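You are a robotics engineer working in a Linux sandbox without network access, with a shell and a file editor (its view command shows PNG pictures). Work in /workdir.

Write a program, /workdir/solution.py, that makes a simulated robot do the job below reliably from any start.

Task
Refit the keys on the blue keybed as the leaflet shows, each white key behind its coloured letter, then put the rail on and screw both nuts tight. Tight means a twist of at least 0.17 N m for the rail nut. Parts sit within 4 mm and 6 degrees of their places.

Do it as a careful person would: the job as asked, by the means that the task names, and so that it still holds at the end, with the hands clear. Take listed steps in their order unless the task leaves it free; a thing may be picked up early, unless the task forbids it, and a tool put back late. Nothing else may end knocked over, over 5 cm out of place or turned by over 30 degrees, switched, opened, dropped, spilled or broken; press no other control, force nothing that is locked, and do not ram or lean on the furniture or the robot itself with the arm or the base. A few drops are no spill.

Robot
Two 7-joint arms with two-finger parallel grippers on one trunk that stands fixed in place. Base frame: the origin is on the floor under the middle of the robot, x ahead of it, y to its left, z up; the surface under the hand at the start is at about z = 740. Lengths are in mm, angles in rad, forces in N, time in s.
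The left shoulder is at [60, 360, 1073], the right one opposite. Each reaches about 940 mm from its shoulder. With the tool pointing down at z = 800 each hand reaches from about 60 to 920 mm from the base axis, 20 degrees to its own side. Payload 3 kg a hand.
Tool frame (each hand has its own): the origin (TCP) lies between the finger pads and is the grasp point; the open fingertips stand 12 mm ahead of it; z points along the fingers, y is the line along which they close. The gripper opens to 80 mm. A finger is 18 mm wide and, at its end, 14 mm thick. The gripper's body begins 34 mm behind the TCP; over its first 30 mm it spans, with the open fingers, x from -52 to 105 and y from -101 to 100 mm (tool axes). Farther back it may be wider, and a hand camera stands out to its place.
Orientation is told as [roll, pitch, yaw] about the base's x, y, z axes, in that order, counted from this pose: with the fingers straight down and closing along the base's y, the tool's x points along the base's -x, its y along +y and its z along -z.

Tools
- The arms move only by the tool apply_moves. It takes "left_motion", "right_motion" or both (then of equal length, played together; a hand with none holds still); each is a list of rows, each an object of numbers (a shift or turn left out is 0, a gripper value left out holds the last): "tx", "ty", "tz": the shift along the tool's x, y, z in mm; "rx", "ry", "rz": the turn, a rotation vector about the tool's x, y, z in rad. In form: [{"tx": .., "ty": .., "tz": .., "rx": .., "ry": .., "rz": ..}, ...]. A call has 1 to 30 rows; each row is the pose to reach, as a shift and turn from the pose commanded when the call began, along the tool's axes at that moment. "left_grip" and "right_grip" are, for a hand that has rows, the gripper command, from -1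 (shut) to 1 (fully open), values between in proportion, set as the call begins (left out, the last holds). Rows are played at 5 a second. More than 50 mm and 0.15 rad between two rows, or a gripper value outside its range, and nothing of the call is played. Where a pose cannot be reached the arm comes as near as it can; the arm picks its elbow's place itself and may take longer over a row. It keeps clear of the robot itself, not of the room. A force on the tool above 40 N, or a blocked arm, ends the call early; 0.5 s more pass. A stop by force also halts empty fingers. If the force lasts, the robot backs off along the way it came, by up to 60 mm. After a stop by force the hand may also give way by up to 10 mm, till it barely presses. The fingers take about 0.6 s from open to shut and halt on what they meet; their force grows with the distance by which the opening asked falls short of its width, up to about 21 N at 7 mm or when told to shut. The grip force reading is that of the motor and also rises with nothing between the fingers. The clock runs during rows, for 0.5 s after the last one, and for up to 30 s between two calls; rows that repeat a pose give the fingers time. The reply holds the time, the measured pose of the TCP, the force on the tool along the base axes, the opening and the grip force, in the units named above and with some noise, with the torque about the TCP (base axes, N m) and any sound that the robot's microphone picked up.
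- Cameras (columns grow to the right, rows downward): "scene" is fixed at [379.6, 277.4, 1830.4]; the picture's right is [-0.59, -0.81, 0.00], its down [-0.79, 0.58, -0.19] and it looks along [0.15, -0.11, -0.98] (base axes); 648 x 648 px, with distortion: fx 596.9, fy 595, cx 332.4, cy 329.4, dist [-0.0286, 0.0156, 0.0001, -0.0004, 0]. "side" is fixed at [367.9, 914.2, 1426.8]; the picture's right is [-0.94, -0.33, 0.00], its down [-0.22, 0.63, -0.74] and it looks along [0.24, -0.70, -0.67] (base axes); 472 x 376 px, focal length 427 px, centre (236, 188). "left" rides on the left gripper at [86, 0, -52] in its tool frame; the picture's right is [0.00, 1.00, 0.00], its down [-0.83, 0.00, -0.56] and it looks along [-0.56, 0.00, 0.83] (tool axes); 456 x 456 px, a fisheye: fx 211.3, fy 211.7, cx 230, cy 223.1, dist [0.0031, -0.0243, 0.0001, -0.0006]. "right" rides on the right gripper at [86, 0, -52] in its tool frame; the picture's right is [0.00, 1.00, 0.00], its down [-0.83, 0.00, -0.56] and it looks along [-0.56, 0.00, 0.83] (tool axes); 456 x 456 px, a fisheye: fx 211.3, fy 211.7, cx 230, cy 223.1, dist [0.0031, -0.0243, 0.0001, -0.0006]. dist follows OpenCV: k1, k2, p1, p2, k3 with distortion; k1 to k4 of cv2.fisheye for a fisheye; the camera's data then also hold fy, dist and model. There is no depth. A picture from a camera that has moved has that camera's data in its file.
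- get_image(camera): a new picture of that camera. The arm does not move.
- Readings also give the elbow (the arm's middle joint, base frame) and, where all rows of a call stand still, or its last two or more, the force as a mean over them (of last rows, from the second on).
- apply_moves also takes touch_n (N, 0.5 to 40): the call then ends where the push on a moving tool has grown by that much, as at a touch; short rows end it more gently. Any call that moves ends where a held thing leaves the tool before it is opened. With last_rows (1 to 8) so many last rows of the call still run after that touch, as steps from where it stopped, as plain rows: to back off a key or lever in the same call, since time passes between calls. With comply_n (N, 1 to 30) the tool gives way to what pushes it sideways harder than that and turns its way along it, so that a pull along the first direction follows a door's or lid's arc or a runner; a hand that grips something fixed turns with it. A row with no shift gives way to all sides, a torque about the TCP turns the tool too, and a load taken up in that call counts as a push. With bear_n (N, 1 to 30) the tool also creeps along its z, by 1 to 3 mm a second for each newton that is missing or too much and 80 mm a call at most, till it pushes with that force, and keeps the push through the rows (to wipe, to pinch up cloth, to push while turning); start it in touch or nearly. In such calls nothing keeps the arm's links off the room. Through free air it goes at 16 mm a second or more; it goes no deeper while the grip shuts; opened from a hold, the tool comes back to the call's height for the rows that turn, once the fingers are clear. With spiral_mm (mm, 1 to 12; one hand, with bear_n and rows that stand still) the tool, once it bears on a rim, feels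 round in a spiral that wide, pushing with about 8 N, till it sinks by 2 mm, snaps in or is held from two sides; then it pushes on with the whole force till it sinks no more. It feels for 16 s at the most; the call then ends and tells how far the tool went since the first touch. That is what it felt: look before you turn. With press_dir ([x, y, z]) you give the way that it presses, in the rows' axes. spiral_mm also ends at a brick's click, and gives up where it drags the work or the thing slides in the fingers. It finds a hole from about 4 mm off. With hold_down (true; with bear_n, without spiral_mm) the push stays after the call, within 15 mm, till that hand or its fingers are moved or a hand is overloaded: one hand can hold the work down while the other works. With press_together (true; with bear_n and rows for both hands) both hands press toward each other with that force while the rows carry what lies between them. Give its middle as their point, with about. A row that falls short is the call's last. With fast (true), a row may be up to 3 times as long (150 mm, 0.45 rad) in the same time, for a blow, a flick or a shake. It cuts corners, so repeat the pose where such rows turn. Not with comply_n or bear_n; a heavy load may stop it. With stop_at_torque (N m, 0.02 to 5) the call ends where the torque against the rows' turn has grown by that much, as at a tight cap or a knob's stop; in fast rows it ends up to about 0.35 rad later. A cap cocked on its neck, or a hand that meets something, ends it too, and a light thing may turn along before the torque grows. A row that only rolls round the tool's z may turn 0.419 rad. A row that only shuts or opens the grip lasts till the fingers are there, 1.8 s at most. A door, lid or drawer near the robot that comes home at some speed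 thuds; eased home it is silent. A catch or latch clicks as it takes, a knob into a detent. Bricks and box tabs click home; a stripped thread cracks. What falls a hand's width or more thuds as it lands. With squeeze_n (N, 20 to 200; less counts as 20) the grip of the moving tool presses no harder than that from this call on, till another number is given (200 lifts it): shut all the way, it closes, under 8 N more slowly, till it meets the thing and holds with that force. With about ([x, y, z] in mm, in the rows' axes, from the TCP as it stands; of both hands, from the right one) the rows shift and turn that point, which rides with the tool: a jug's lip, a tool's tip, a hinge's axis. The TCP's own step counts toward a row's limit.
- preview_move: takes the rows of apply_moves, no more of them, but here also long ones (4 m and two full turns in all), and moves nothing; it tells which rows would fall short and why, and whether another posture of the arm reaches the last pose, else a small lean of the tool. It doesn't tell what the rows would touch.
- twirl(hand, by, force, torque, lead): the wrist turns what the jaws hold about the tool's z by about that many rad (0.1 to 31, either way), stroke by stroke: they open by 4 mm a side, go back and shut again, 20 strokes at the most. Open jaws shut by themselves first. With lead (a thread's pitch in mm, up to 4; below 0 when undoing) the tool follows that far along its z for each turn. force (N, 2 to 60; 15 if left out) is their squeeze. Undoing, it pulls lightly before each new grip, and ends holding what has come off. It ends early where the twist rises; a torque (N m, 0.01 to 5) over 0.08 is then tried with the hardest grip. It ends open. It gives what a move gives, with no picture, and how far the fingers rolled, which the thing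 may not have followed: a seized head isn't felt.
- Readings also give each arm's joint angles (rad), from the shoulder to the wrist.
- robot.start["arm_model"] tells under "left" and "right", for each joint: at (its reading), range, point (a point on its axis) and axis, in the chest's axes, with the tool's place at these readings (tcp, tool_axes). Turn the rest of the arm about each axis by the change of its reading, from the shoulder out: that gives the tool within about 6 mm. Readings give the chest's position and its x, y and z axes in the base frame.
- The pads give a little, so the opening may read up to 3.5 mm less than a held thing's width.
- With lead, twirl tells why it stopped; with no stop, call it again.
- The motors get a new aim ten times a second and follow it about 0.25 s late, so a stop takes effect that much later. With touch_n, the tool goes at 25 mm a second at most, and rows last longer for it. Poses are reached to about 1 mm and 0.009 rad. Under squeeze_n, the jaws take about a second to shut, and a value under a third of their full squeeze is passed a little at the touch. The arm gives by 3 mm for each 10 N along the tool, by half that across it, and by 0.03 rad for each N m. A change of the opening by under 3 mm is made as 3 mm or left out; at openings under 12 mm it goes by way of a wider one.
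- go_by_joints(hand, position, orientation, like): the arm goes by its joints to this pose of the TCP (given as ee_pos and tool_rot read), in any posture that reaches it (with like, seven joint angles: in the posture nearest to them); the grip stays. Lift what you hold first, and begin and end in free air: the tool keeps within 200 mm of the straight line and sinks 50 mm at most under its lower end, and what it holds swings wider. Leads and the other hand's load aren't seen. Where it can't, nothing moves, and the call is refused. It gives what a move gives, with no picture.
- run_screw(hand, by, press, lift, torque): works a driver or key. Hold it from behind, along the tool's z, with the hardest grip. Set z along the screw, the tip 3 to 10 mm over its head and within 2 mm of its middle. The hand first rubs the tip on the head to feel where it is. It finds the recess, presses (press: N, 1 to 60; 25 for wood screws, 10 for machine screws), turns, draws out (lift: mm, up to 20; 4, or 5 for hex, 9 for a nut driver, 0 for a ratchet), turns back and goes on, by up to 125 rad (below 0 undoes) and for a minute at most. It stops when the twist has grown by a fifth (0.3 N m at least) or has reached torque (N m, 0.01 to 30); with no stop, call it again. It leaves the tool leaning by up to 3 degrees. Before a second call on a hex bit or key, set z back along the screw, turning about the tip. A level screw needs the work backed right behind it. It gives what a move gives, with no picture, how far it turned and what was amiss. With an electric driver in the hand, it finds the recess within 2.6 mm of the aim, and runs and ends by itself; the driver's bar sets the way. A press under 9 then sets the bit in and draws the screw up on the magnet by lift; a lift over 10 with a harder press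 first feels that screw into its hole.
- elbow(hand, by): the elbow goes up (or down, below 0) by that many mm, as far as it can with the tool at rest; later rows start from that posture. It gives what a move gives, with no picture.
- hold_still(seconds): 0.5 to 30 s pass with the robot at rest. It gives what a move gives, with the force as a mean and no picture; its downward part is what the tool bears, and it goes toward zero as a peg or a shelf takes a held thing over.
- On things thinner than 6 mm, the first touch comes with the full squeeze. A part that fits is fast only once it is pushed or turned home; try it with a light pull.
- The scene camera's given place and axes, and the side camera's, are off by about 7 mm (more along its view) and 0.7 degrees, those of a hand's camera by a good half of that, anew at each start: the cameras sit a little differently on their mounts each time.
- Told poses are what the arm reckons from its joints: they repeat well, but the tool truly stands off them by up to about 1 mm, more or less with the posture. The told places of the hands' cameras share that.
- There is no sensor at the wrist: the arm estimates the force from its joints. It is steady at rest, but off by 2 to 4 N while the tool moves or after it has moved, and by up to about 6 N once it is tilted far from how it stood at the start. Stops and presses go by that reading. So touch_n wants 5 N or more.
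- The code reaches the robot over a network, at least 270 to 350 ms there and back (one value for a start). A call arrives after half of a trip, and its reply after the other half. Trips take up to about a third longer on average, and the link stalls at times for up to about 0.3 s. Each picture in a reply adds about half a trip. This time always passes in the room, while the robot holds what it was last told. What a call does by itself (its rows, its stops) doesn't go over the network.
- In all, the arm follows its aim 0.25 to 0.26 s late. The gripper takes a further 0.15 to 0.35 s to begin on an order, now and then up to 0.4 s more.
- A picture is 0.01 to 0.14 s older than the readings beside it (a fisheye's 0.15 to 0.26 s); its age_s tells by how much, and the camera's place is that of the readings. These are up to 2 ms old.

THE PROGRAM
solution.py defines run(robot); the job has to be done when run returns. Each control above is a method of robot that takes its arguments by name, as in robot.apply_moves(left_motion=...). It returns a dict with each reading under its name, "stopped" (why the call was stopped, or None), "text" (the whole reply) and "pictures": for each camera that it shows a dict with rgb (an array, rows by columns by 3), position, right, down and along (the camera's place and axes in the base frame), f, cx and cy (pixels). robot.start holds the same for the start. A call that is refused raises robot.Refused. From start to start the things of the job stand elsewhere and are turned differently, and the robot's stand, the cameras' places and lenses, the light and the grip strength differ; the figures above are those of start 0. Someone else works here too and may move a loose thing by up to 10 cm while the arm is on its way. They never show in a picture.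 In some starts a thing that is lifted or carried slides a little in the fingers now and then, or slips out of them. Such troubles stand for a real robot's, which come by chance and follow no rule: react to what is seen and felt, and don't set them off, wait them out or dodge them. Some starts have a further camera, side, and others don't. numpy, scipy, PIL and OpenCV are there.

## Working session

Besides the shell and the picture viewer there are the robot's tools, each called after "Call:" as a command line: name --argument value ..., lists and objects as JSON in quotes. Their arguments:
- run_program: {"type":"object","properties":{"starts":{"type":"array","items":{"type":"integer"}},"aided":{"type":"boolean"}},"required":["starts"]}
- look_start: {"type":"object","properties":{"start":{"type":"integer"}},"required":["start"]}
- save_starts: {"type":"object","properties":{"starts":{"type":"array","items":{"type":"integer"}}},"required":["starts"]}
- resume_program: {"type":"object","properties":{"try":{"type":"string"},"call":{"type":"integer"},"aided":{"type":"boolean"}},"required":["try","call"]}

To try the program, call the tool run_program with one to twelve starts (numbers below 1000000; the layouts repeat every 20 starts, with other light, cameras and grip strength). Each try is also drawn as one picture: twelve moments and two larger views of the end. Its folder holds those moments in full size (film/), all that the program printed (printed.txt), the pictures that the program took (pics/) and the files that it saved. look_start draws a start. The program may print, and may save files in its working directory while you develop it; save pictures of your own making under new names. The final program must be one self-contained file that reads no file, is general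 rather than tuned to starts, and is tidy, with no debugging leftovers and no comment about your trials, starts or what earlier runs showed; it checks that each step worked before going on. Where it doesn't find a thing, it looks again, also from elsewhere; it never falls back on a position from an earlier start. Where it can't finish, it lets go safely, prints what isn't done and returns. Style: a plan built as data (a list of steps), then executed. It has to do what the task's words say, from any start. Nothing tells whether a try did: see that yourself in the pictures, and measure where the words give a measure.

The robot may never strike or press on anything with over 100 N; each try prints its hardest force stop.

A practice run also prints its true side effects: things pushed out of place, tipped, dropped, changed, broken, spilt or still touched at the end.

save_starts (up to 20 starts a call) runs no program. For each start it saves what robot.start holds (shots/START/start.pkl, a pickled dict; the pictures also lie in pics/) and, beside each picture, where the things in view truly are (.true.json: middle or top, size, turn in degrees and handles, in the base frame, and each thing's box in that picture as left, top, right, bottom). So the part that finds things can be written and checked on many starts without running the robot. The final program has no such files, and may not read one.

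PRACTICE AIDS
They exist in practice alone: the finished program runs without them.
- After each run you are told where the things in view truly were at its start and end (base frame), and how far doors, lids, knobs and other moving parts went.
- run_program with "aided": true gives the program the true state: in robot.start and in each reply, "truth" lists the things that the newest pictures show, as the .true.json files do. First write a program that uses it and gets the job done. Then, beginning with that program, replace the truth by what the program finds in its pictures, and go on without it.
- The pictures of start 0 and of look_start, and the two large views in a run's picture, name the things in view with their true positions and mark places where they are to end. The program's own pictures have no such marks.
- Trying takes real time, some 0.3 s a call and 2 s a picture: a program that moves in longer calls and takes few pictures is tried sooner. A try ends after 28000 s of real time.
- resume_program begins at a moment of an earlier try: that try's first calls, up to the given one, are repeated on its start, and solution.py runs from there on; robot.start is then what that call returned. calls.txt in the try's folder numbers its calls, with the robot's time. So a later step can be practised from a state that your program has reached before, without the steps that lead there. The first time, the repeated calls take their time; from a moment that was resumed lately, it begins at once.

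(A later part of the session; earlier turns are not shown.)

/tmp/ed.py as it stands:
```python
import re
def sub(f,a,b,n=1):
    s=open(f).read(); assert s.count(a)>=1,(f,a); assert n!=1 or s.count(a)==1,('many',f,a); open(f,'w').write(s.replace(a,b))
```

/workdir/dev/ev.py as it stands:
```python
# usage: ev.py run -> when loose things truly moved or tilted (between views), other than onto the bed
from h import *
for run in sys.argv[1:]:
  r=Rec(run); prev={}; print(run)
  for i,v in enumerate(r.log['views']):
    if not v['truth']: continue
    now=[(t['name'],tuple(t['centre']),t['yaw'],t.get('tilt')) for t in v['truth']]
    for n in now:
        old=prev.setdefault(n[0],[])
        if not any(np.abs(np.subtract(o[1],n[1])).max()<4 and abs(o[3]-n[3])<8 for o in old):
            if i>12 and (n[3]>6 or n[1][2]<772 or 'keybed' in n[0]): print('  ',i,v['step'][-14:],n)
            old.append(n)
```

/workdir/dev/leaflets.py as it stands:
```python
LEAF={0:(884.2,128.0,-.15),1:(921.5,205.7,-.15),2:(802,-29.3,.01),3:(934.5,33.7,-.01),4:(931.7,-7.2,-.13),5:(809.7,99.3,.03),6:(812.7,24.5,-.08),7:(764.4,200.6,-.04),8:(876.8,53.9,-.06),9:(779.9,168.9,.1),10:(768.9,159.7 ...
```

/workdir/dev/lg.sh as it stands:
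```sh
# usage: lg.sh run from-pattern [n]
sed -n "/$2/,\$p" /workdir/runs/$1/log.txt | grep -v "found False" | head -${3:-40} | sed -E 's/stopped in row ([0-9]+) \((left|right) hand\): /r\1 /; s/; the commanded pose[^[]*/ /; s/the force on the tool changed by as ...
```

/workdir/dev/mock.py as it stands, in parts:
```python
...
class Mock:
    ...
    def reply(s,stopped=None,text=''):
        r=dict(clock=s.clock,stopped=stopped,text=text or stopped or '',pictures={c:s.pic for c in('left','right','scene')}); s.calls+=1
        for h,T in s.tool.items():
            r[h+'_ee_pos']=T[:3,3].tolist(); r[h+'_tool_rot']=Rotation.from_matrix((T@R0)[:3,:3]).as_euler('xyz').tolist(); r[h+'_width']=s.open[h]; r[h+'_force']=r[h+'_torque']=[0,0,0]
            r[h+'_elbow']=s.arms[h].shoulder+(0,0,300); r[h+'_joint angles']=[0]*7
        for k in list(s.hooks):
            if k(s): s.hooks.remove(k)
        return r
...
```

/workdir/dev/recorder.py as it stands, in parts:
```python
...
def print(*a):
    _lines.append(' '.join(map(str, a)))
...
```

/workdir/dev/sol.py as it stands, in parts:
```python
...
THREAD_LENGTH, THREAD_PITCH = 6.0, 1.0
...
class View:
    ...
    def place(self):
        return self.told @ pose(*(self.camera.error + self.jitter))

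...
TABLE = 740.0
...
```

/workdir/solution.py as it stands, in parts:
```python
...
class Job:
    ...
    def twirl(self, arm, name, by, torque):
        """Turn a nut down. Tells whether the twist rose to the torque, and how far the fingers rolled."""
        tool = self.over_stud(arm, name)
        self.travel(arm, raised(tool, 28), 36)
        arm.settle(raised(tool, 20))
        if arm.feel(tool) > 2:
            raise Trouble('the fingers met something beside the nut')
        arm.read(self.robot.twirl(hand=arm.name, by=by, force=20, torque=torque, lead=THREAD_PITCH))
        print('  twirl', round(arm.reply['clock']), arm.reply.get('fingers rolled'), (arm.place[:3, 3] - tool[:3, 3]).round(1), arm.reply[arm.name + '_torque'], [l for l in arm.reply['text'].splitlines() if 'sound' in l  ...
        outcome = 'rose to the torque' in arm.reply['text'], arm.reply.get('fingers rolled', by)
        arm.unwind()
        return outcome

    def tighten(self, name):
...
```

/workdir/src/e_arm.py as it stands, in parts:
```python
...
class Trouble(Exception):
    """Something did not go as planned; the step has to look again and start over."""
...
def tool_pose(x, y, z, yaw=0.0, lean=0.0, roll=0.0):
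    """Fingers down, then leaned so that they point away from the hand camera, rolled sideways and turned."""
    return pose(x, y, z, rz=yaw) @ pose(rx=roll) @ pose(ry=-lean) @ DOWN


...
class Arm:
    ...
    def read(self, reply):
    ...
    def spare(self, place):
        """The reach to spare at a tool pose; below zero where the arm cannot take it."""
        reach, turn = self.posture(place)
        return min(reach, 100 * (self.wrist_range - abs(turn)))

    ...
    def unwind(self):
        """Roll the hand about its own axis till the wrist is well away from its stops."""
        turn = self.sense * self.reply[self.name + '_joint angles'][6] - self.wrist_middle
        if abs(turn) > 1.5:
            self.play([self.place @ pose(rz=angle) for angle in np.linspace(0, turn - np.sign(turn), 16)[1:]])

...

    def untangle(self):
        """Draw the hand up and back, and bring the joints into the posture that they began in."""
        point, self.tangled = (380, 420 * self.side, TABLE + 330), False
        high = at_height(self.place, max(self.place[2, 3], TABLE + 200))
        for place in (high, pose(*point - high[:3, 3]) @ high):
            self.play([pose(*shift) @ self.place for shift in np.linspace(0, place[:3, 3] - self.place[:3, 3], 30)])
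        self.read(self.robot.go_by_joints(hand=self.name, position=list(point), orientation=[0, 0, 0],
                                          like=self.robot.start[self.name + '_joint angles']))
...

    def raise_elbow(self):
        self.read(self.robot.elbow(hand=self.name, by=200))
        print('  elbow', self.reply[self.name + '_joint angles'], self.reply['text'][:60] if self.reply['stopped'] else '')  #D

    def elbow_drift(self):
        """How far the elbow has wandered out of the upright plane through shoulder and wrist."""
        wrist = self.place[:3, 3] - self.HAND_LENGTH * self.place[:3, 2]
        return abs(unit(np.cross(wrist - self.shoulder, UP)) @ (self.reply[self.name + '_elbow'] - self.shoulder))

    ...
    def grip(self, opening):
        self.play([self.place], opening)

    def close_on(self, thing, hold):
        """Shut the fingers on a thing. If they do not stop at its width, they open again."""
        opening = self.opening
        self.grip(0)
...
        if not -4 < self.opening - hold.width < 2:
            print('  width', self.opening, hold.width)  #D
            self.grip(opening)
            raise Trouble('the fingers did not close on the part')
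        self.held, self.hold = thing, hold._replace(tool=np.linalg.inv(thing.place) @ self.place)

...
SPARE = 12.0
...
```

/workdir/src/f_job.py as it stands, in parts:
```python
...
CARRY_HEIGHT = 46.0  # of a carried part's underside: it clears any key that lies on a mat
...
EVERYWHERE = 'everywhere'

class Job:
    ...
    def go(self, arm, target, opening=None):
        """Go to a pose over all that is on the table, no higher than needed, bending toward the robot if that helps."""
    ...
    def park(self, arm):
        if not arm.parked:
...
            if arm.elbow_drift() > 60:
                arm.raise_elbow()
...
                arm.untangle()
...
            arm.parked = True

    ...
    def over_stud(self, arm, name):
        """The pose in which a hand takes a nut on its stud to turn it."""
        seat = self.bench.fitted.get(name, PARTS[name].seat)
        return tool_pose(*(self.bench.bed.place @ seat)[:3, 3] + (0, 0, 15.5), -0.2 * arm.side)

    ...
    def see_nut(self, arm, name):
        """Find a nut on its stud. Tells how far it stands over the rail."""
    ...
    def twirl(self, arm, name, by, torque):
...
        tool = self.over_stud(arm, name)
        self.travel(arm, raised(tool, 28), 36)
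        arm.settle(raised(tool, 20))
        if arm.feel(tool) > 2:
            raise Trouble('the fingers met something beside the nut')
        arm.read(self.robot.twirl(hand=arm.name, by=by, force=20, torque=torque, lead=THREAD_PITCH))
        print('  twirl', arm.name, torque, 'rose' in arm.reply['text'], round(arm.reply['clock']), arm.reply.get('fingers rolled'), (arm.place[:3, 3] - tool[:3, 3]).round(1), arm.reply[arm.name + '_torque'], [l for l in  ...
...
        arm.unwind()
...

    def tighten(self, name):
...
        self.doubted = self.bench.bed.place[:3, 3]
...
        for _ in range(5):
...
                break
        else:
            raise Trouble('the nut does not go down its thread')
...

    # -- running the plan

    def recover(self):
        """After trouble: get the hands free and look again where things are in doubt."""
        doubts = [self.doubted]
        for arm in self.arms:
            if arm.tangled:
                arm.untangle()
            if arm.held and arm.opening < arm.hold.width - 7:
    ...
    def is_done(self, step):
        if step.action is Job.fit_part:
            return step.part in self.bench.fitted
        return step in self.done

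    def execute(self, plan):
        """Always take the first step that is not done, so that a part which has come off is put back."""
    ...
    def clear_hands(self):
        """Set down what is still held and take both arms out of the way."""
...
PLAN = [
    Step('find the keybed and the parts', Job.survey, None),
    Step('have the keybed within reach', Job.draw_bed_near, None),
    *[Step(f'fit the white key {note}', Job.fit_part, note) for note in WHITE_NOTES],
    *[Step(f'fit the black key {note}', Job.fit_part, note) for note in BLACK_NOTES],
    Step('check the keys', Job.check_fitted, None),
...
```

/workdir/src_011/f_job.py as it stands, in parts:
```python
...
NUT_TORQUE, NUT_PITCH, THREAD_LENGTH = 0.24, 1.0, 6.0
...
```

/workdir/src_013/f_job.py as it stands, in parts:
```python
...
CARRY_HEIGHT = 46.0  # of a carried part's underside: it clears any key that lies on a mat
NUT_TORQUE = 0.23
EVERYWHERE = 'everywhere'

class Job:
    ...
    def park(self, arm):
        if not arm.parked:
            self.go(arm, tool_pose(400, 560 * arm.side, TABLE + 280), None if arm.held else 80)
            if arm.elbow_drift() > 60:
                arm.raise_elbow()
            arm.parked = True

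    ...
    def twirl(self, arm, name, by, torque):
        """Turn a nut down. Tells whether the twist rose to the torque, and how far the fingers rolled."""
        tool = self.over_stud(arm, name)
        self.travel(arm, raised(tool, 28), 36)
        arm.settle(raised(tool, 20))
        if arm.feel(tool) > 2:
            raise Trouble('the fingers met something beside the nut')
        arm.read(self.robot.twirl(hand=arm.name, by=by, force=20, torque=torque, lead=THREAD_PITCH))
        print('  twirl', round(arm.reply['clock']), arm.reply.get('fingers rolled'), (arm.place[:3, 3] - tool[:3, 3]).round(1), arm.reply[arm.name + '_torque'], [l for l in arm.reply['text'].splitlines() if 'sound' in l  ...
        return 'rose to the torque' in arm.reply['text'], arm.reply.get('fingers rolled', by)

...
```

```bash
cd /workdir; python3 - <<'E'
import sys; sys.path.insert(0,'/tmp')
from ed import sub
f='src/f_job.py'
sub(f,"""            self.go(arm, tool_pose(400, 560 * arm.side, TABLE + 280), None if arm.held else 80)
            if arm.elbow_drift() > 60:
                arm.raise_elbow()
""","""            place = tool_pose(400, 560 * arm.side, TABLE + 280)
            self.go(arm, place, None if arm.held else 80)
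            if arm.elbow_drift() > 60:
                arm.raise_elbow()
            if arm.is_wound_up() and not arm.held:
                arm.untangle()
                self.go(arm, place)
""")
sub(f,"NUT_TORQUE = 0.23\n","NUT_TORQUES = 0.23, 0.3, 0.19  # N m: to run a nut down, to pull it up, and to prove it where the grip slips first\n")
a=open(f).read(); i=a.index('    def tighten(self, name):'); j=a.index('    # -- running the plan')
a=a[:i]+'''    def tighten(self, name):
        """Run a nut down, pull it up as hard as the fingers can, and make sure that it resists enough."""
        arms = sorted(self.arms, key=lambda arm: (-min(arm.spare(self.over_stud(arm, name)), 40), arm.parked))
        arms = [arm for arm in arms if arm.spare(self.over_stud(arm, name)) > SPARE] or arms[:1]
        arm, (running, final, proof) = arms[self.attempt % len(arms)], NUT_TORQUES
        self.doubted = self.bench.bed.place[:3, 3]
        height, resisted = self.see_nut(arm, name), False
        for _ in range(5):
            way = 2 * np.pi * np.clip(height, 0, THREAD_LENGTH) / THREAD_PITCH
            resisted = self.twirl(arm, name, min(way + 4, 20), running)
            before, height = height, self.see_nut(arm, name)
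            if height < 1.5 and (resisted or before - height < 0.5):
                break
        else:
            raise Trouble('the nut does not go down its thread')
        if not (self.twirl(arm, name, 2, final) or resisted or self.twirl(arm, name, 3, proof)):
            raise Trouble('the nut does not resist enough')

'''+a[j:]
open(f,'w').write(a)
sub(f,'"""Turn a nut down. Tells whether the twist rose to the torque, and how far the fingers rolled."""','"""Turn a nut down. Tells whether the twist rose to the torque."""')
sub(f,"""        outcome = 'rose to the torque' in arm.reply['text'], arm.reply.get('fingers rolled', by)
        arm.unwind()
        return outcome
""","""        resisted = 'rose to the torque' in arm.reply['text']
        arm.unwind()
        return resisted
""")
sub(f,"print('  twirl', round(arm.reply['clock']),","print('  twirl', arm.name, torque, 'rose' in arm.reply['text'], round(arm.reply['clock']),")
f='src/e_arm.py'
sub(f,'''    def untangle(self):
''','''    def is_wound_up(self):
        """Whether the joints that roll the arm's links have wandered toward their stops."""
        return np.abs(self.reply[self.name + '_joint angles'][:5:2]).max() > 1.8

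    def untangle(self):
''')
sub(f,"""                                          like=self.robot.start[self.name + '_joint angles']))
""","""                                          like=self.robot.start[self.name + '_joint angles']))
        print('  untangled', self.name, self.reply[self.name + '_joint angles'])  #D
""")
sub(f,"""        self.grip(0)
        if not -4""","""        self.grip(0)
        print('  grip', self.opening, self.reply[self.name + '_finger_force'])  #D
        if not -4""")
E
cat > dev/x_slip.py <<'E'


def run(robot):
    np.set_printoptions(precision=3, suppress=True, linewidth=200)
    job = Job(robot)
    job.execute(PLAN)
    left = [step.title for step in PLAN if not job.is_done(step)]
    if not left:
        for name in ('left nut', 'right nut'):
            arm = max(job.arms, key=lambda arm: (min(arm.spare(job.over_stud(arm, name)), 40), not arm.parked))
            print('  slip', name, arm.name, [(t, job.twirl(arm, name, 1.2, t)) for t in (0.2, 0.23, 0.26, 0.3)])
    job.clear_hands()
    print('Not done: ' + '; '.join(left) if left else 'Done: all')
E
python3 build.py lib; cd dev; timeout 500 python3 mock.py "[1,4]" 2>&1 | cut -c1-250; cd ..; python3 build.py dev/x_slip.py
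```

```text
1741 lines
1  FAILED seated 0 clock 77 calls 44 pics 17 carries 2 spare 15 cpu 1 [] ['CRASH: ^\n  File "/workdir/dev/sol.py", line 1646, in execute\n    step.action(self, step.part)\n    ~~~~~~~~~~~^^^^^^^^^^^^^^^^^\n  File "/workdir/dev/sol.py", line 1496, in 
4  FAILED seated 0 clock 98 calls 55 pics 19 carries 3 spare 27 cpu 2 [] ['CRASH: \n  File "/workdir/dev/sol.py", line 1646, in execute\n    step.action(self, step.part)\n    ~~~~~~~~~~~^^^^^^^^^^^^^^^^^\n  File "/workdir/dev/sol.py", line 1496, in f
1754 lines
```

```bash
cd /workdir; sed -i "s/r\[h+'_elbow'\]=/r[h+'_finger_force']=41; r[h+'_elbow']=/" dev/mock.py; cd dev; timeout 500 python3 mock.py "[1,4]" 2>&1 | cut -c1-250
```

```text
1  OK seated 16 clock 918 calls 359 pics 95 carries 19 spare 12 cpu 20 [] []
4  OK seated 16 clock 982 calls 367 pics 94 carries 19 spare 13 cpu 25 [] []
```

Call:
run_program --starts '[43,45,48,49,50,44,53,54]' --aided true

```text
start 43: the program ran to its end; ended at 1473 s after 556 calls; force stops 0; side effects: none; picture: runs/019_start43/film.png
truly, at the start (base frame, mm): blue keybed middle [717.0, 43.0, 781.0], turned -92.0 degrees; red dot key middle [670.0, -227.0, 759.0], turned -90.0 degrees; black key middle [698.0, 427.0, 764.0], turned -90.0 degrees; orange dot key middle [672.0, 380.0, 759.0], turned -90.0 degrees; black key middle [696.0, -180.0, 764.0], turned -90.0 degrees; yellow dot key middle [671.0, 239.0, 759.0], turned -90.0 degrees; green dot key middle [670.0, -368.0, 759.0], turned -90.0 degrees; black key middle [697.0, 286.0, 764.0], turned -90.0 degrees; teal dot key middle [672.0, 474.0, 759.0], turned -90.0 degrees; black key middle [696.0, -321.0, 764.0], turned -90.0 degrees; blue dot key middle [670.0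, -133.0, 759.0], turned -90.0 degrees; black key middle [830.0, -194.0, 764.0], turned 0.0 degrees; purple dot key middle [670.0, -274.0, 759.0], turned -90.0 degrees; pink dot key middle [672.0, 333.0, 759.0], turned -90.0 degrees; key rail middle [832.0, 356.0, 763.0], turned -90.0 degrees; rail nut middle [830.0, -310.0, 756.0], turned -90.0 degrees
truly, at the end (base frame, mm): blue keybed middle [713.0, 44.0, 781.0], turned -94.0 degrees; red dot key middle [726.0, 125.0, 777.0], turned -94.0 degrees; black key middle [751.0, 114.0, 782.0], turned -94.0 degrees; orange dot key middle [724.0, 102.0, 777.0], turned -93.0 degrees; black key middle [744.0, 18.0, 782.0], turned -94.0 degrees; yellow dot key middle [722.0, 78.0, 777.0], turned -94.0 degrees; green dot key middle [721.0, 55.0, 777.0], turned -93.0 degrees; black key middle [749.0, 86.0, 782.0], turned -94.0 degrees; teal dot key middle [720.0, 31.0, 777.0], turned -94.0 degrees; black key middle [746.0, 45.0, 782.0], turned -94.0 degrees; blue dot key middle [718.0, 8.0, 777.0], turned -94.0 degrees; black key middle [744.0, -9.0, 782.0], turned -93.0 degrees; purple dot key middle [717.0, -15.0, 777.0], turned -94.0 degrees; pink dot key middle [716.0, -39.0, 777.0], turned -94.0 degrees; key rail middle [796.0, 39.0, 805.0], turned -93.0 degrees; rail nut middle [802.0, 146.0, 818.0], turned -153.0 degrees
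put the left nut on: there is no room for the fingers
put the left nut on: there is no room for the fingers
put the left nut on: there is no room for the fingers
put the left nut on: there is no room for the fingers
put the left nut on: there is no room for the fingers
Done: all
real 1841 cpu 90

start 45: the program ran to its end; ended at 1328 s after 479 calls; force stops 0; side effects: none; picture: runs/019_start45/film.png
truly, at the start (base frame, mm): blue keybed middle [658.0, 85.0, 781.0], turned -91.0 degrees; red dot key middle [570.0, -177.0, 759.0], turned -90.0 degrees; black key middle [587.0, 468.0, 764.0], turned -86.0 degrees; orange dot key middle [564.0, 420.0, 759.0], turned -86.0 degrees; black key middle [596.0, -130.0, 764.0], turned -90.0 degrees; yellow dot key middle [573.0, 279.0, 759.0], turned -86.0 degrees; green dot key middle [570.0, -318.0, 759.0], turned -90.0 degrees; black key middle [596.0, 328.0, 764.0], turned -86.0 degrees; teal dot key middle [558.0, 514.0, 759.0], turned -86.0 degrees; black key middle [596.0, -271.0, 764.0], turned -90.0 degrees; blue dot key middle [570.0, -83.0, 759.0], turned -90.0 degrees; black key middle [730.0, -144.0, 764.0], turned 0.0 degrees; purple dot key middle [570.0, -224.0, 759.0], turned -90.0 degrees; pink dot key middle [567.0, 373.0, 759.0], turned -86.0 degrees; key rail middle [726.0, 407.0, 763.0], turned -86.0 degrees; rail nut middle [730.0, -260.0, 756.0], turned -90.0 degrees
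truly, at the end (base frame, mm): blue keybed middle [658.0, 85.0, 781.0], turned -91.0 degrees; red dot key middle [667.0, 167.0, 777.0], turned -91.0 degrees; black key middle [692.0, 158.0, 782.0], turned -91.0 degrees; orange dot key middle [667.0, 144.0, 777.0], turned -91.0 degrees; black key middle [692.0, 88.0, 782.0], turned -91.0 degrees; yellow dot key middle [667.0, 120.0, 777.0], turned -91.0 degrees; green dot key middle [666.0, 97.0, 777.0], turned -91.0 degrees; black key middle [692.0, 129.0, 782.0], turned -91.0 degrees; teal dot key middle [666.0, 74.0, 777.0], turned -91.0 degrees; black key middle [692.0, 35.0, 782.0], turned -90.0 degrees; blue dot key middle [665.0, 50.0, 777.0], turned -91.0 degrees; black key middle [690.0, 62.0, 782.0], turned -91.0 degrees; purple dot key middle [665.0, 27.0, 777.0], turned -91.0 degrees; pink dot key middle [664.0, 3.0, 777.0], turned -91.0 degrees; key rail middle [740.0, 84.0, 805.0], turned -91.0 degrees; rail nut middle [742.0, 192.0, 818.0], turned -98.0 degrees
fit the white key C: the part is not between the fingers
Done: all
real 1681 cpu 78

start 48: the program ran to its end; ended at 1275 s after 479 calls; force stops 0; side effects: none; picture: runs/019_start48/film.png
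truly, at the start (base frame, mm): blue keybed middle [659.0, 51.0, 781.0], turned -99.0 degrees; red dot key middle [619.0, -227.0, 759.0], turned -94.0 degrees; black key middle [646.0, 420.0, 764.0], turned -90.0 degrees; orange dot key middle [620.0, 373.0, 759.0], turned -90.0 degrees; black key middle [648.0, -182.0, 764.0], turned -94.0 degrees; yellow dot key middle [620.0, 232.0, 759.0], turned -90.0 degrees; green dot key middle [610.0, -368.0, 759.0], turned -94.0 degrees; black key middle [646.0, 279.0, 764.0], turned -90.0 degrees; teal dot key middle [620.0, 467.0, 759.0], turned -90.0 degrees; black key middle [639.0, -323.0, 764.0], turned -94.0 degrees; blue dot key middle [624.0, -134.0, 759.0], turned -94.0 degrees; black key middle [780.0, -205.0, 764.0], turned -4.0 degrees; purple dot key middle [616.0, -274.0, 759.0], turned -94.0 degrees; pink dot key middle [620.0, 326.0, 759.0], turned -90.0 degrees; key rail middle [780.0, 350.0, 763.0], turned -90.0 degrees; rail nut middle [773.0, -321.0, 756.0], turned -94.0 degrees
truly, at the end (base frame, mm): blue keybed middle [659.0, 50.0, 781.0], turned -99.0 degrees; red dot key middle [679.0, 130.0, 777.0], turned -99.0 degrees; black key middle [704.0, 116.0, 782.0], turned -99.0 degrees; orange dot key middle [676.0, 107.0, 777.0], turned -100.0 degrees; black key middle [684.0, -5.0, 782.0], turned -99.0 degrees; yellow dot key middle [672.0, 83.0, 777.0], turned -99.0 degrees; green dot key middle [668.0, 61.0, 777.0], turned -99.0 degrees; black key middle [699.0, 89.0, 782.0], turned -99.0 degrees; teal dot key middle [664.0, 37.0, 777.0], turned -100.0 degrees; black key middle [687.0, 21.0, 782.0], turned -99.0 degrees; blue dot key middle [659.0, 14.0, 777.0], turned -100.0 degrees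; black key middle [693.0, 48.0, 782.0], turned -99.0 degrees; purple dot key middle [656.0, -9.0, 777.0], turned -99.0 degrees; pink dot key middle [652.0, -32.0, 777.0], turned -99.0 degrees; key rail middle [741.0, 37.0, 805.0], turned -99.0 degrees; rail nut middle [722.0, -70.0, 818.0], turned -104.0 degrees
fit the white key C: the part is not between the fingers
Done: all
real 1689 cpu 79

start 49: the program ran to its end; ended at 1161 s after 437 calls; force stops 0; side effects: none; picture: runs/019_start49/film.png
truly, at the start (base frame, mm): blue keybed middle [584.0, 203.0, 781.0], turned -95.0 degrees; red dot key middle [508.0, -77.0, 759.0], turned -89.0 degrees; black key middle [546.0, 570.0, 764.0], turned -90.0 degrees; orange dot key middle [520.0, 523.0, 759.0], turned -90.0 degrees; black key middle [534.0, -30.0, 764.0], turned -89.0 degrees; yellow dot key middle [520.0, 382.0, 759.0], turned -90.0 degrees; green dot key middle [493.0, -221.0, 759.0], turned 82.0 degrees; black key middle [546.0, 429.0, 764.0], turned -90.0 degrees; teal dot key middle [520.0, 617.0, 759.0], turned -90.0 degrees; black key middle [536.0, -171.0, 764.0], turned -89.0 degrees; blue dot key middle [507.0, 17.0, 759.0], turned -89.0 degrees; black key middle [668.0, -42.0, 764.0], turned 1.0 degrees; purple dot key middle [509.0, -124.0, 759.0], turned -89.0 degrees; pink dot key middle [520.0, 476.0, 759.0], turned -90.0 degrees; key rail middle [680.0, 500.0, 763.0], turned -90.0 degrees; rail nut middle [670.0, -158.0, 756.0], turned -89.0 degrees
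truly, at the end (base frame, mm): blue keybed middle [584.0, 203.0, 781.0], turned -95.0 degrees; red dot key middle [599.0, 284.0, 777.0], turned -95.0 degrees; black key middle [624.0, 272.0, 782.0], turned -95.0 degrees; orange dot key middle [597.0, 261.0, 777.0], turned -95.0 degrees; black key middle [617.0, 203.0, 782.0], turned -95.0 degrees; yellow dot key middle [595.0, 237.0, 777.0], turned -95.0 degrees; green dot key middle [592.0, 213.0, 777.0], turned -95.0 degrees; black key middle [622.0, 244.0, 782.0], turned -95.0 degrees; teal dot key middle [590.0, 190.0, 777.0], turned -95.0 degrees; black key middle [614.0, 176.0, 782.0], turned -96.0 degrees; blue dot key middle [588.0, 167.0, 777.0], turned -95.0 degrees; black key middle [612.0, 149.0, 782.0], turned -95.0 degrees; purple dot key middle [586.0, 144.0, 777.0], turned -95.0 degrees; pink dot key middle [584.0, 120.0, 777.0], turned -95.0 degrees; key rail middle [665.0, 195.0, 805.0], turned -95.0 degrees; rail nut middle [676.0, 303.0, 818.0], turned -83.0 degrees
Done: all
real 1585 cpu 75

start 50: the program ran to its end; ended at 1390 s after 549 calls; force stops 0; side effects: none; picture: runs/019_start50/film.png
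truly, at the start (base frame, mm): blue keybed middle [604.0, 151.0, 781.0], turned -81.0 degrees; red dot key middle [520.0, -127.0, 759.0], turned -90.0 degrees; black key middle [546.0, 520.0, 764.0], turned -90.0 degrees; orange dot key middle [520.0, 473.0, 759.0], turned -90.0 degrees; black key middle [546.0, -80.0, 764.0], turned -90.0 degrees; yellow dot key middle [520.0, 332.0, 759.0], turned -90.0 degrees; green dot key middle [520.0, -268.0, 759.0], turned -90.0 degrees; black key middle [546.0, 379.0, 764.0], turned -90.0 degrees; teal dot key middle [520.0, 567.0, 759.0], turned -90.0 degrees; black key middle [536.0, -216.0, 764.0], turned 81.0 degrees; blue dot key middle [520.0, -33.0, 759.0], turned -90.0 degrees; black key middle [680.0, -94.0, 764.0], turned 0.0 degrees; purple dot key middle [520.0, -174.0, 759.0], turned -90.0 degrees; pink dot key middle [520.0, 426.0, 759.0], turned -90.0 degrees; key rail middle [680.0, 450.0, 763.0], turned -90.0 degrees; rail nut middle [680.0, -210.0, 756.0], turned -90.0 degrees
truly, at the end (base frame, mm): blue keybed middle [603.0, 150.0, 781.0], turned -81.0 degrees; red dot key middle [598.0, 233.0, 777.0], turned -81.0 degrees; black key middle [625.0, 227.0, 782.0], turned -81.0 degrees; orange dot key middle [601.0, 209.0, 777.0], turned -81.0 degrees; black key middle [636.0, 159.0, 782.0], turned -80.0 degrees; yellow dot key middle [605.0, 186.0, 777.0], turned -81.0 degrees; green dot key middle [608.0, 163.0, 777.0], turned -81.0 degrees; black key middle [630.0, 200.0, 782.0], turned -81.0 degrees; teal dot key middle [613.0, 140.0, 777.0], turned -81.0 degrees; black key middle [644.0, 106.0, 782.0], turned -81.0 degrees; blue dot key middle [617.0, 117.0, 777.0], turned -81.0 degrees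; black key middle [640.0, 132.0, 782.0], turned -80.0 degrees; purple dot key middle [621.0, 93.0, 777.0], turned -80.0 degrees; pink dot key middle [624.0, 70.0, 777.0], turned -80.0 degrees; key rail middle [685.0, 164.0, 805.0], turned -80.0 degrees; rail nut middle [667.0, 270.0, 818.0], turned 7.0 degrees
fit the black key C sharp: the part slipped out of the fingers
fit the black key G sharp: the part does not go onto its pins
fit the black key G sharp: the part is not between the fingers
Done: all
real 1790 cpu 87

start 44: the program ran to its end; ended at 1385 s after 508 calls; force stops 0; side effects: none; picture: runs/019_start44/film.png
truly, at the start (base frame, mm): blue keybed middle [748.0, -14.0, 781.0], turned -92.0 degrees; red dot key middle [670.0, -277.0, 759.0], turned -90.0 degrees; black key middle [671.0, 379.0, 764.0], turned -87.0 degrees; orange dot key middle [647.0, 331.0, 759.0], turned -87.0 degrees; black key middle [696.0, -230.0, 764.0], turned -90.0 degrees; yellow dot key middle [653.0, 190.0, 759.0], turned -87.0 degrees; green dot key middle [670.0, -417.0, 759.0], turned -90.0 degrees; black key middle [677.0, 238.0, 764.0], turned -87.0 degrees; teal dot key middle [643.0, 425.0, 759.0], turned -87.0 degrees; black key middle [696.0, -371.0, 764.0], turned -90.0 degrees; blue dot key middle [670.0, -183.0, 759.0], turned -90.0 degrees; black key middle [830.0, -244.0, 764.0], turned 0.0 degrees; purple dot key middle [670.0, -324.0, 759.0], turned -90.0 degrees; pink dot key middle [649.0, 284.0, 759.0], turned -87.0 degrees; key rail middle [808.0, 314.0, 763.0], turned -87.0 degrees; rail nut middle [830.0, -360.0, 756.0], turned -90.0 degrees
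truly, at the end (base frame, mm): blue keybed middle [722.0, -8.0, 781.0], turned -88.0 degrees; red dot key middle [726.0, 74.0, 777.0], turned -88.0 degrees; black key middle [752.0, 66.0, 782.0], turned -88.0 degrees; orange dot key middle [727.0, 51.0, 777.0], turned -88.0 degrees; black key middle [756.0, -30.0, 782.0], turned -88.0 degrees; yellow dot key middle [728.0, 27.0, 777.0], turned -88.0 degrees; green dot key middle [728.0, 4.0, 777.0], turned -88.0 degrees; black key middle [753.0, 37.0, 782.0], turned -88.0 degrees; teal dot key middle [729.0, -20.0, 777.0], turned -88.0 degrees; black key middle [756.0, -4.0, 782.0], turned -88.0 degrees; blue dot key middle [730.0, -43.0, 777.0], turned -88.0 degrees; black key middle [758.0, -57.0, 782.0], turned -87.0 degrees; purple dot key middle [731.0, -67.0, 777.0], turned -88.0 degrees; pink dot key middle [732.0, -90.0, 777.0], turned -88.0 degrees; key rail middle [804.0, -4.0, 805.0], turned -88.0 degrees; rail nut middle [800.0, 103.0, 818.0], turned -133.0 degrees
Done: all
real 1879 cpu 81

start 53: the program ran to its end; ended at 1404 s after 497 calls; force stops 0; side effects: none; picture: runs/019_start53/film.png
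truly, at the start (base frame, mm): blue keybed middle [738.0, 111.0, 781.0], turned -93.0 degrees; red dot key middle [673.0, -179.0, 759.0], turned -92.0 degrees; black key middle [696.0, 471.0, 764.0], turned -90.0 degrees; orange dot key middle [670.0, 424.0, 759.0], turned -90.0 degrees; black key middle [701.0, -133.0, 764.0], turned -92.0 degrees; yellow dot key middle [670.0, 283.0, 759.0], turned -90.0 degrees; green dot key middle [666.0, -320.0, 759.0], turned -92.0 degrees; black key middle [696.0, 330.0, 764.0], turned -90.0 degrees; teal dot key middle [704.0, 532.0, 759.0], turned -87.0 degrees; black key middle [694.0, -274.0, 764.0], turned -92.0 degrees; blue dot key middle [677.0, -85.0, 759.0], turned -92.0 degrees; black key middle [834.0, -154.0, 764.0], turned -2.0 degrees; purple dot key middle [670.0, -226.0, 759.0], turned -92.0 degrees; pink dot key middle [670.0, 377.0, 759.0], turned -90.0 degrees; key rail middle [830.0, 400.0, 763.0], turned -90.0 degrees; rail nut middle [829.0, -270.0, 756.0], turned -92.0 degrees
truly, at the end (base frame, mm): blue keybed middle [710.0, 109.0, 781.0], turned -104.0 degrees; red dot key middle [737.0, 187.0, 777.0], turned -103.0 degrees; black key middle [760.0, 172.0, 782.0], turned -104.0 degrees; orange dot key middle [731.0, 165.0, 777.0], turned -104.0 degrees; black key middle [745.0, 104.0, 782.0], turned -104.0 degrees; yellow dot key middle [725.0, 142.0, 777.0], turned -104.0 degrees; green dot key middle [720.0, 119.0, 777.0], turned -104.0 degrees; black key middle [754.0, 145.0, 782.0], turned -104.0 degrees; teal dot key middle [714.0, 96.0, 777.0], turned -104.0 degrees; black key middle [738.0, 78.0, 782.0], turned -104.0 degrees; blue dot key middle [709.0, 73.0, 777.0], turned -104.0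 degrees; black key middle [732.0, 52.0, 782.0], turned -103.0 degrees; purple dot key middle [703.0, 50.0, 777.0], turned -104.0 degrees; pink dot key middle [698.0, 28.0, 777.0], turned -104.0 degrees; key rail middle [790.0, 89.0, 805.0], turned -104.0 degrees; rail nut middle [816.0, 195.0, 818.0], turned -164.0 degrees
Done: all
real 1759 cpu 79

start 54: the program ran to its end; ended at 1460 s after 573 calls; force stops 0; side effects: none; picture: runs/019_start54/film.png
truly, at the start (base frame, mm): blue keybed middle [704.0, 35.0, 781.0], turned -90.0 degrees; red dot key middle [598.0, -225.0, 759.0], turned -90.0 degrees; black key middle [643.0, 420.0, 764.0], turned -87.0 degrees; orange dot key middle [620.0, 371.0, 759.0], turned -87.0 degrees; black key middle [624.0, -178.0, 764.0], turned -90.0 degrees; yellow dot key middle [629.0, 230.0, 759.0], turned -87.0 degrees; green dot key middle [586.0, -372.0, 759.0], turned -75.0 degrees; black key middle [652.0, 279.0, 764.0], turned -87.0 degrees; teal dot key middle [614.0, 465.0, 759.0], turned -87.0 degrees; black key middle [625.0, -319.0, 764.0], turned -90.0 degrees; blue dot key middle [598.0, -131.0, 759.0], turned -90.0 degrees; black key middle [770.0, -202.0, 764.0], turned 91.0 degrees; purple dot key middle [599.0, -272.0, 759.0], turned -90.0 degrees; pink dot key middle [623.0, 324.0, 759.0], turned -87.0 degrees; key rail middle [781.0, 357.0, 763.0], turned -87.0 degrees; rail nut middle [759.0, -308.0, 756.0], turned -90.0 degrees
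truly, at the end (base frame, mm): blue keybed middle [704.0, 34.0, 781.0], turned -90.0 degrees; red dot key middle [711.0, 117.0, 777.0], turned -90.0 degrees; black key middle [736.0, 108.0, 782.0], turned -90.0 degrees; orange dot key middle [711.0, 93.0, 777.0], turned -90.0 degrees; black key middle [737.0, 38.0, 782.0], turned -90.0 degrees; yellow dot key middle [711.0, 70.0, 777.0], turned -90.0 degrees; green dot key middle [712.0, 46.0, 777.0], turned -90.0 degrees; black key middle [737.0, 79.0, 782.0], turned -90.0 degrees; teal dot key middle [712.0, 23.0, 777.0], turned -90.0 degrees; black key middle [737.0, 11.0, 782.0], turned -89.0 degrees; blue dot key middle [712.0, 0.0, 777.0], turned -90.0 degrees; black key middle [738.0, -15.0, 782.0], turned -90.0 degrees; purple dot key middle [712.0, -24.0, 777.0], turned -90.0 degrees; pink dot key middle [713.0, -47.0, 777.0], turned -90.0 degrees; key rail middle [786.0, 35.0, 805.0], turned -90.0 degrees; rail nut middle [786.0, 143.0, 818.0], turned 176.0 degrees
fit the black key G sharp: the part slipped out of the fingers
fit the black key A sharp: the part does not go onto its pins
Done: all
real 1970 cpu 88
```

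```bash
cd /workdir; cp -r src src_019
for s in 43 45 48 49 50 44 53 54; do echo -n "$s grip "; grep "^  grip" runs/019_start$s/log.txt | awk '{print $3}' | sort -n | sed -n '1p;$p' | tr '\n' ' '; grep -E "^  twirl" runs/019_start$s/log.txt | awk '{printf "%s%s ", $3, ($4=="True"?"+":"-")}'; echo; done; bash dev/lg.sh 019_start43 "^put the left nut on 0" 24
```

```text
43 grip 31.6 32.5 0.23- 0.23+ 0.3- 0.23- 0.23- 0.23+ 0.3- 0.2+ 0.23- 0.26- 0.3- 0.2- 0.23- 0.26- 0.3- 
45 grip 35.5 36.6 0.23- 0.23+ 0.3- 0.23- 0.23- 0.23+ 0.3- 0.2+ 0.23- 0.26+ 0.3+ 0.2- 0.23- 0.26- 0.3- 
48 grip 30.4 31.6 0.23- 0.23+ 0.3- 0.23- 0.23- 0.23+ 0.3- 0.2+ 0.23- 0.26- 0.3- 0.2+ 0.23+ 0.26- 0.3- 
49 grip 23.5 24.4 0.23- 0.23+ 0.3+ 0.23- 0.23+ 0.3- 0.2+ 0.23+ 0.26+ 0.3- 0.2- 0.23+ 0.26- 0.3+ 
50 grip 42.7 43.8 0.23- 0.23+ 0.3- 0.23- 0.23+ 0.3- 0.2- 0.23+ 0.26+ 0.3- 0.2+ 0.23+ 0.26- 0.3- 
44 grip 38.6 39.6 0.23- 0.23- 0.23+ 0.3- 0.23- 0.23- 0.23+ 0.3- 0.2+ 0.23+ 0.26- 0.3- 0.2+ 0.23+ 0.26+ 0.3- 
53 grip 33.6 34.8 0.23- 0.23- 0.23+ 0.3- 0.23- 0.23- 0.23+ 0.3+ 0.2- 0.23+ 0.26- 0.3- 0.2- 0.23- 0.26- 0.3- 
54 grip 38.5 39.6 0.23- 0.23+ 0.3- 0.23- 0.23- 0.23+ 0.3- 0.2+ 0.23- 0.26- 0.3- 0.2+ 0.23+ 0.26- 0.3- 
put the left nut on 0 558
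 SHORT left [2.28 -0.13 3.42 0 0 -0.01] [402. 560. 1023.] [-0.281, -0.412, -0.243, 2.615, -0.129, 0.934, -0.433]
 aside to [680.143 -145.642 749.411] -0.52 quarters (np.int64(0), 0.0) right [0. 0. -16.41 -0.12 -0.12 -1.57]
 pick right moved [-1.618 0.28 0.16 -0. -0. -0. ] match 0.86 hold [0. 0. -16.41 -0.12 -0.12 -1.57] spare 50
 between [-0.399 -0.364 1.098 0 -0.011 1.053] 0.87
 grip 22.1 32.3
 STOP right [680.8 -144.5 765.2] r4 touch [0.8, 0.6, -1.1]
 STOP right [680.5 -144.9 765.2] r2 touch [0.5, 0.4, -0.7]
 pick left moved [0.106 1.291 0.458 -0. -0. 0. ] match 0.94 hold [0. 0. -16.25 0 0 -1.57] spare 21
put the left nut on: there is no room for the fingers
put the left nut on 1 596
 look again [680.39 -145.706 747.859]
 SHORT left [-1.59 -0.62 -3.88 0. 0 -0. ] [680. -144. 852.] [0.579, 1.044, 0.18, 1.044, -0.213, 0.96, 0.253]
 pick left moved [-0.463 0.488 0.137 0. 0 0. ] match 0.92 hold [0. 0. -16.25 0 0 -1.57] spare 21
put the left nut on: there is no room for the fingers
put the left nut on 2 629
 look again [680.952 -145.119 748.313]
 elbow [-0.82, -0.419, 0.286, 2.635, 0.148, 0.908, -0.654] 
 pick left moved [-0.053 0.636 0.191 -0. -0. -0.001] match 0.91 hold [0. 0. -16.25 0 0 -1.57] spare 21
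put the left nut on: there is no room for the fingers
put the left nut on 3 660
 look again [680.833 -145.151 748.134]
 elbow [-0.792, -0.419, 0.258, 2.635, 0.134, 0.916, -0.641] 
 pick left moved [-0.239 0.6 0.371 0. -0. 0.001] match 0.91 hold [0. 0. -16.25 0 0 -1.57] spare 21
```

```bash
cd /workdir; bash dev/lg.sh 019_start50 "^fit the black key G sharp 0" 60 | grep -v "^ STOP" | head -44; python3 dev/ev.py 019_start50 019_start54 2>&1 | cut -c1-130
```

```text
fit the black key G sharp 0 440
 pick left moved [-0.697 1.139 -1.144 0 0 0.005] match 0.76 hold [0. 3. -34.1 0. 0. -1.57] spare 57
 between [-0.098 -1.054 1.005 0 0 0.002] 0.77
 grip 10.4 43.3
 held [-0.081 -1.642 -2.117 -0.028 0 -0.001] 0.88 bed [-0.164 -0.094 0.051 -0. 0 -0.001] 0.8
 held [-0.544 -0.352 1.027 -0.014 0 -0.001] 0.84 bed [0.052 0.19 0.123 -0. 0 0. ] 0.8
 held [-0.416 -0.694 0.88 -0.014 0 -0.001] 0.88 bed [-0.027 -0.33 -0.043 0 0 -0. ] 0.8
 down: rise 11.7 left [-1.1 -0.3 -10.7] z 824.7 F [0.1, -1.0, -0.8]
 held [0.348 0.049 -1.748 -0.015 0 0.001] 0.67 bed [0 0.116 0.022 0. -0. 0. ] 0.79
 held [-0.115 -0.642 1.061 -0.012 0 -0.001] 0.85 bed [-0.028 -0.101 -0.027 -0. 0. -0. ] 0.82
 down: rise 11.1 left [-1.1 -0.7 -11.1] z 825.3 F [0.4, -0.1, 1.0]
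 held [-0.344 -0.724 -0.062 -0.034 0 0.001] 0.78 bed [-0.047 0 0.074 0. -0. 0. ] 0.81
 held [-0.54 -0.231 0.413 0 0 0.003] 0.64 bed [-0.047 0 0.106 0. -0. -0. ] 0.8
 down: rise 11.6 left [-1.6 -0.1 -10.6] z 825.4 F [0.0, -0.4, 0.1]
 held [-1.099 -0.964 2.464 0 0 0.007] 0.7 bed [-0.036 0.124 -0.101 0. -0. -0. ] 0.82
 held [-0.188 -0.542 1.118 -0.014 0 -0.001] 0.72 bed [-0.014 -0.086 -0.025 0. -0. -0. ] 0.83
 down: rise 15.2 left [-1.8 -0.4 -10.6] z 825.5 F [0.3, -0.7, 0.0]
 held [-0.315 -1.202 0.084 -0.031 0 0. ] 0.66 bed [0.12 -0.092 -0.251 -0. -0. -0. ] 0.81
 down: rise 15.3 left [-2.3 -0.5 -10.6] z 825.6 F [0.7, -0.1, 0.5]
 held [-0. 0. 0. -0. 0. -0.] 0.52 bed [0 0.164 0.053 -0. 0. 0. ] 0.82
 down: rise 15.3 left [-2. -1.3 -10.6] z 825.6 F [0.2, -0.7, 0.9]
fit the black key G sharp: the part does not go onto its pins
fit the black key G sharp 1 540
 look again [604.08 150.511 740.808]
 pick left moved [2.566 -2.716 -0.735 0 -0.012 -0.014] match 0.83 hold [0. 3. -34.1 0. 0. -1.57] spare 57
fit the black key G sharp: the part is not between the fingers
fit the black key G sharp 2 578
 look again [536.211 -216.542 756.566]
 pick right moved [-1.057 0.971 0.767 0 -0. 0.022] match 0.79 hold [0. 3. -34.1 0. 0. -1.57] spare 123
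 between [-0.278 0.087 1.118 0 -0.012 -0.006] 0.78
 grip 10.4 42.8
 held [-0.285 -0.495 0.564 0 0 -0.001] 0.72 bed [-0.496 0.054 -0.309 0 0. -0.001] 0.83
 down: rise 12.2 left [0.6 0.2 0. ] z 813.4 F [-1.5, -0.9, 0.7]
 elbow [-0.22, -0.421, -0.312, 2.632, -0.157, 0.925, -0.408] 
 seated True (np.float64(0.86), 9, np.float64(0.9)) bed 0.78
fit the black key A sharp 0 632
 pick left moved [0.125 1.914 -2.996 0 -0.024 0.002] match 0.78 hold [0. 3. -34.1 0. 0. -1.57] spare 61
 between [0.619 1.538 0.664 0 -0.047 0. ] 0.71
 grip 10.7 43.0
 held [-0.495 -3.814 2.885 0 0.013 0.001] 0.88 bed [0.181 -0.041 0.216 -0. 0. 0.003] 0.81
 held [-0.162 -0.388 -0.321 0 -0. -0.002] 0.76 bed [-0.033 -0.185 -0.416 -0. 0. 0.001] 0.8
 down: rise 14.1 left [1. -0.2 0.5] z 812.7 F [0.3, -0.7, -0.1]
 seated True (np.float64(0.85), 9, np.float64(0.7)) bed 0.8
check the keys 0 670
019_start50
   48 ck key C sharp ('black key', (550.0, 518.0, 764.0), -93.0, 0)
   81 ck key G sharp ('black key', (533.0, -212.0, 764.0), 80.0, 0)
019_start54
   64 ck key G sharp ('black key', (625.0, -315.0, 764.0), -91.0, 0)
   81 ck key A sharp ('black key', (777.0, -202.0, 764.0), 91.0, 0)
   96 he left nut on ('rail nut', (684.0, -146.0, 756.0), -98.0, 0)
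```

```bash
cd /workdir; for s in 50 54 44; do echo == $s; sed -n '1,/^survey/p' runs/019_start$s/log.txt | grep "found.*black" | cut -c1-90 | awk '{$1="";print}' | sed 's/roll.*pitch//' ; done; cat dev/fd.py; bash dev/lg.sh 019_start54 "^fit the black key A sharp 0" 60 | grep -v "^ STOP" | grep -E "pick|between|found|^fit|look|seated"
```

```text
== 50
 True black [546. 379. 750.]  0.0 94 0.96 1.0
 True black [546. -79. 750.]  -0.0 70 0.81 1.0
 True black [546. 520. 749.]  0.0 53 0.93 1.0
 True black [ 536. -216. 750.]  0.0 50 0.89 0.82
 True black [681. -94. 749.]  -0.02 47 0.89 0.84
 False black [546. 379. 749.]  0.01 44 0.72 1.0
 False black [546. -80. 750.]  0.02 26 0.61 1.0
 False black [546. 520. 749.]  0.01 22 0.67 1.0
 False black [ 536. -216. 749.]  0.02 15 0.62 0.81
 False black [681. -94. 749.]  0.02 10 0.58 0.8
== 54
 True black [652. 278. 749.]  -0.0 91 0.92 1.0
 True black [ 624. -178. 749.]  0.0 87 0.88 0.97
 True black [ 770. -202. 750.]  -0.0 58 0.88 0.94
 True black [ 625. -319. 749.]  -0.0 56 0.94 0.89
 True black [643. 419. 748.]  0.0 52 0.94 1.0
 False black [652. 278. 749.]  0.01 41 0.69 1.0
 False black [ 624. -178. 749.]  0.0 40 0.67 0.98
 False black [ 771. -202. 750.]  0.01 26 0.7 0.93
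 False black [ 625. -319. 749.]  -0.0 20 0.65 0.88
 False black [643. 419. 748.]  0.01 15 0.63 1.0
== 44
 True black [ 697. -229. 749.]  -0.0 73 0.81 1.0
 True black [677. 238. 749.]  0.0 68 0.89 1.0
 True black [ 697. -370. 749.]  -0.0 58 0.91 1.0
 True black [ 832. -244. 748.]  -0.03 55 0.87 0.83
 True black [671. 379. 749.]  -0.0 48 0.93 1.0
 False black [ 697. -229. 749.]  0.0 33 0.64 1.0
 False black [677. 238. 749.]  -0.01 27 0.65 1.0
 False black [671. 379. 749.]  0.0 26 0.73 1.0
 False black [ 697. -370. 749.]  0.01 19 0.64 1.0
 False black [ 832. -244. 748.]  0.0 15 0.61 0.81
# usage: fd.py run:k ... -> redo recorded searches (k = index in finds); draws the result
from h import *
import sol
def redo(r,k,show=6):
    f=r.log['finds'][k]; V=[r.view(i,e) for i,e in zip(f['views'],f['errors'])]
    for v,i in zip(V,f['views']): v.rgb=v.rgb/v.camera.gain*r.log['views'][i]['gain']
    T=[undump(t) for t in f['things']]; b=Bench(); b.bed=T[0]; b.fitted=dict(f['fitted']); b.loose=[t for t in T[1:] if t.shape is not LEAFLET]
    b.leaflet=next((t for t in T if t.shape is LEAFLET),b.leaflet); lines=[]; sol.print=lambda *a:lines.append(' '.join(map(str,a)))
    for t in list(b.loose):
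        if not b.track(t,V,NUDGED) and t.evidence<-5: b.loose.remove(t)
    n=len(b.loose); miss_=[NAME[s] for s in b.missing()]; t0=time.time(); b.find_loose(V,f['low'],f['high'],fallen=True); new=b.loose[n:]
    tr={(t['name'],tuple(t['centre']),t['yaw'],t.get('tilt')) for v in V for t in v.truth or [] if any(m in t['name'] for m in miss_)}
    tr=[t for t in tr if not any(np.linalg.norm(carry(p,(0,0,10))-t[1])<8 for u in [b.bed]+b.loose[:n] for s,p in u.members())]
    print(f'{r.run}:{k}',miss_,len(b.tried),'tried',round(time.time()-t0),'s; truth',tr)
    seen=[]
    for l in lines:
        if l[:40].replace('False','True') not in seen and len(seen)<show: seen.append(l[:40].replace('False','True')); print(l)
    return b,V,new
if __name__=='__main__':
    ims=[]
    for a in sys.argv[1:]:
        run,k=a.split(':'); b,V,new=redo(Rec(run),int(k),4)
        ims.append(cv2.resize(draw(V[-2],new,b.things,2),(456,456),interpolation=cv2.INTER_AREA))
    n=min(3,len(ims))
    while len(ims)%n: ims.append(ims[0]*0)
    cv2.imwrite('/workdir/v/a.png',np.vstack([np.hstack(ims[i:i+n]) for i in range(0,len(ims),n)]))
fit the black key A sharp 0 494
 pick right moved [-0.035 3.874 -2.613 0 0.015 -0.002] match 0.83 hold [0. 3. -34.1 0. 0. -1.57] spare 71
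 between [-0.912 1.45 0.968 0 0.015 -0.005] 0.9
fit the black key A sharp: the part does not go onto its pins
fit the black key A sharp 1 583
 look again [704.704 35.51 740.443]
 pick right moved [0.15 -3.53 -1.378 0 0. 0.007] match 0.87 hold [0. 3. -34.1 0. 0. -1.57] spare 71
 between [-0.146 -1.046 1.445 0 0 -0.006] 0.95
 seated True (np.float64(0.72), 5, np.float64(0.8)) bed 0.81
 pick left moved [0.143 -0.589 -0.38 0 0 0.005] match 0.9 hold [0. -5.77 -14.5 0. 0. -1.57] spare 79
 between [0.57 0.162 0.767 0.055 0 -3.14 ] 0.8
 seated True (np.float64(0.65), 6, np.float64(0.5)) bed 0.66
 pick right moved [-0.214 0.187 0 -0. 0. -0. ] match 0.9 hold [0. 0. -15.5 0. 0. -1.57] spare 97
 between [-0.612 -0.871 1.027 -0. 0 0.6 ] 0.96
 pick left moved [1.074 1.752 0.459 0. 0 0. ] match 0.96 hold [0. 0. -16.25 0 0 -1.57] spare 14
 between [0.343 -2.439 0.515 0 0 1.046] 0.86
```

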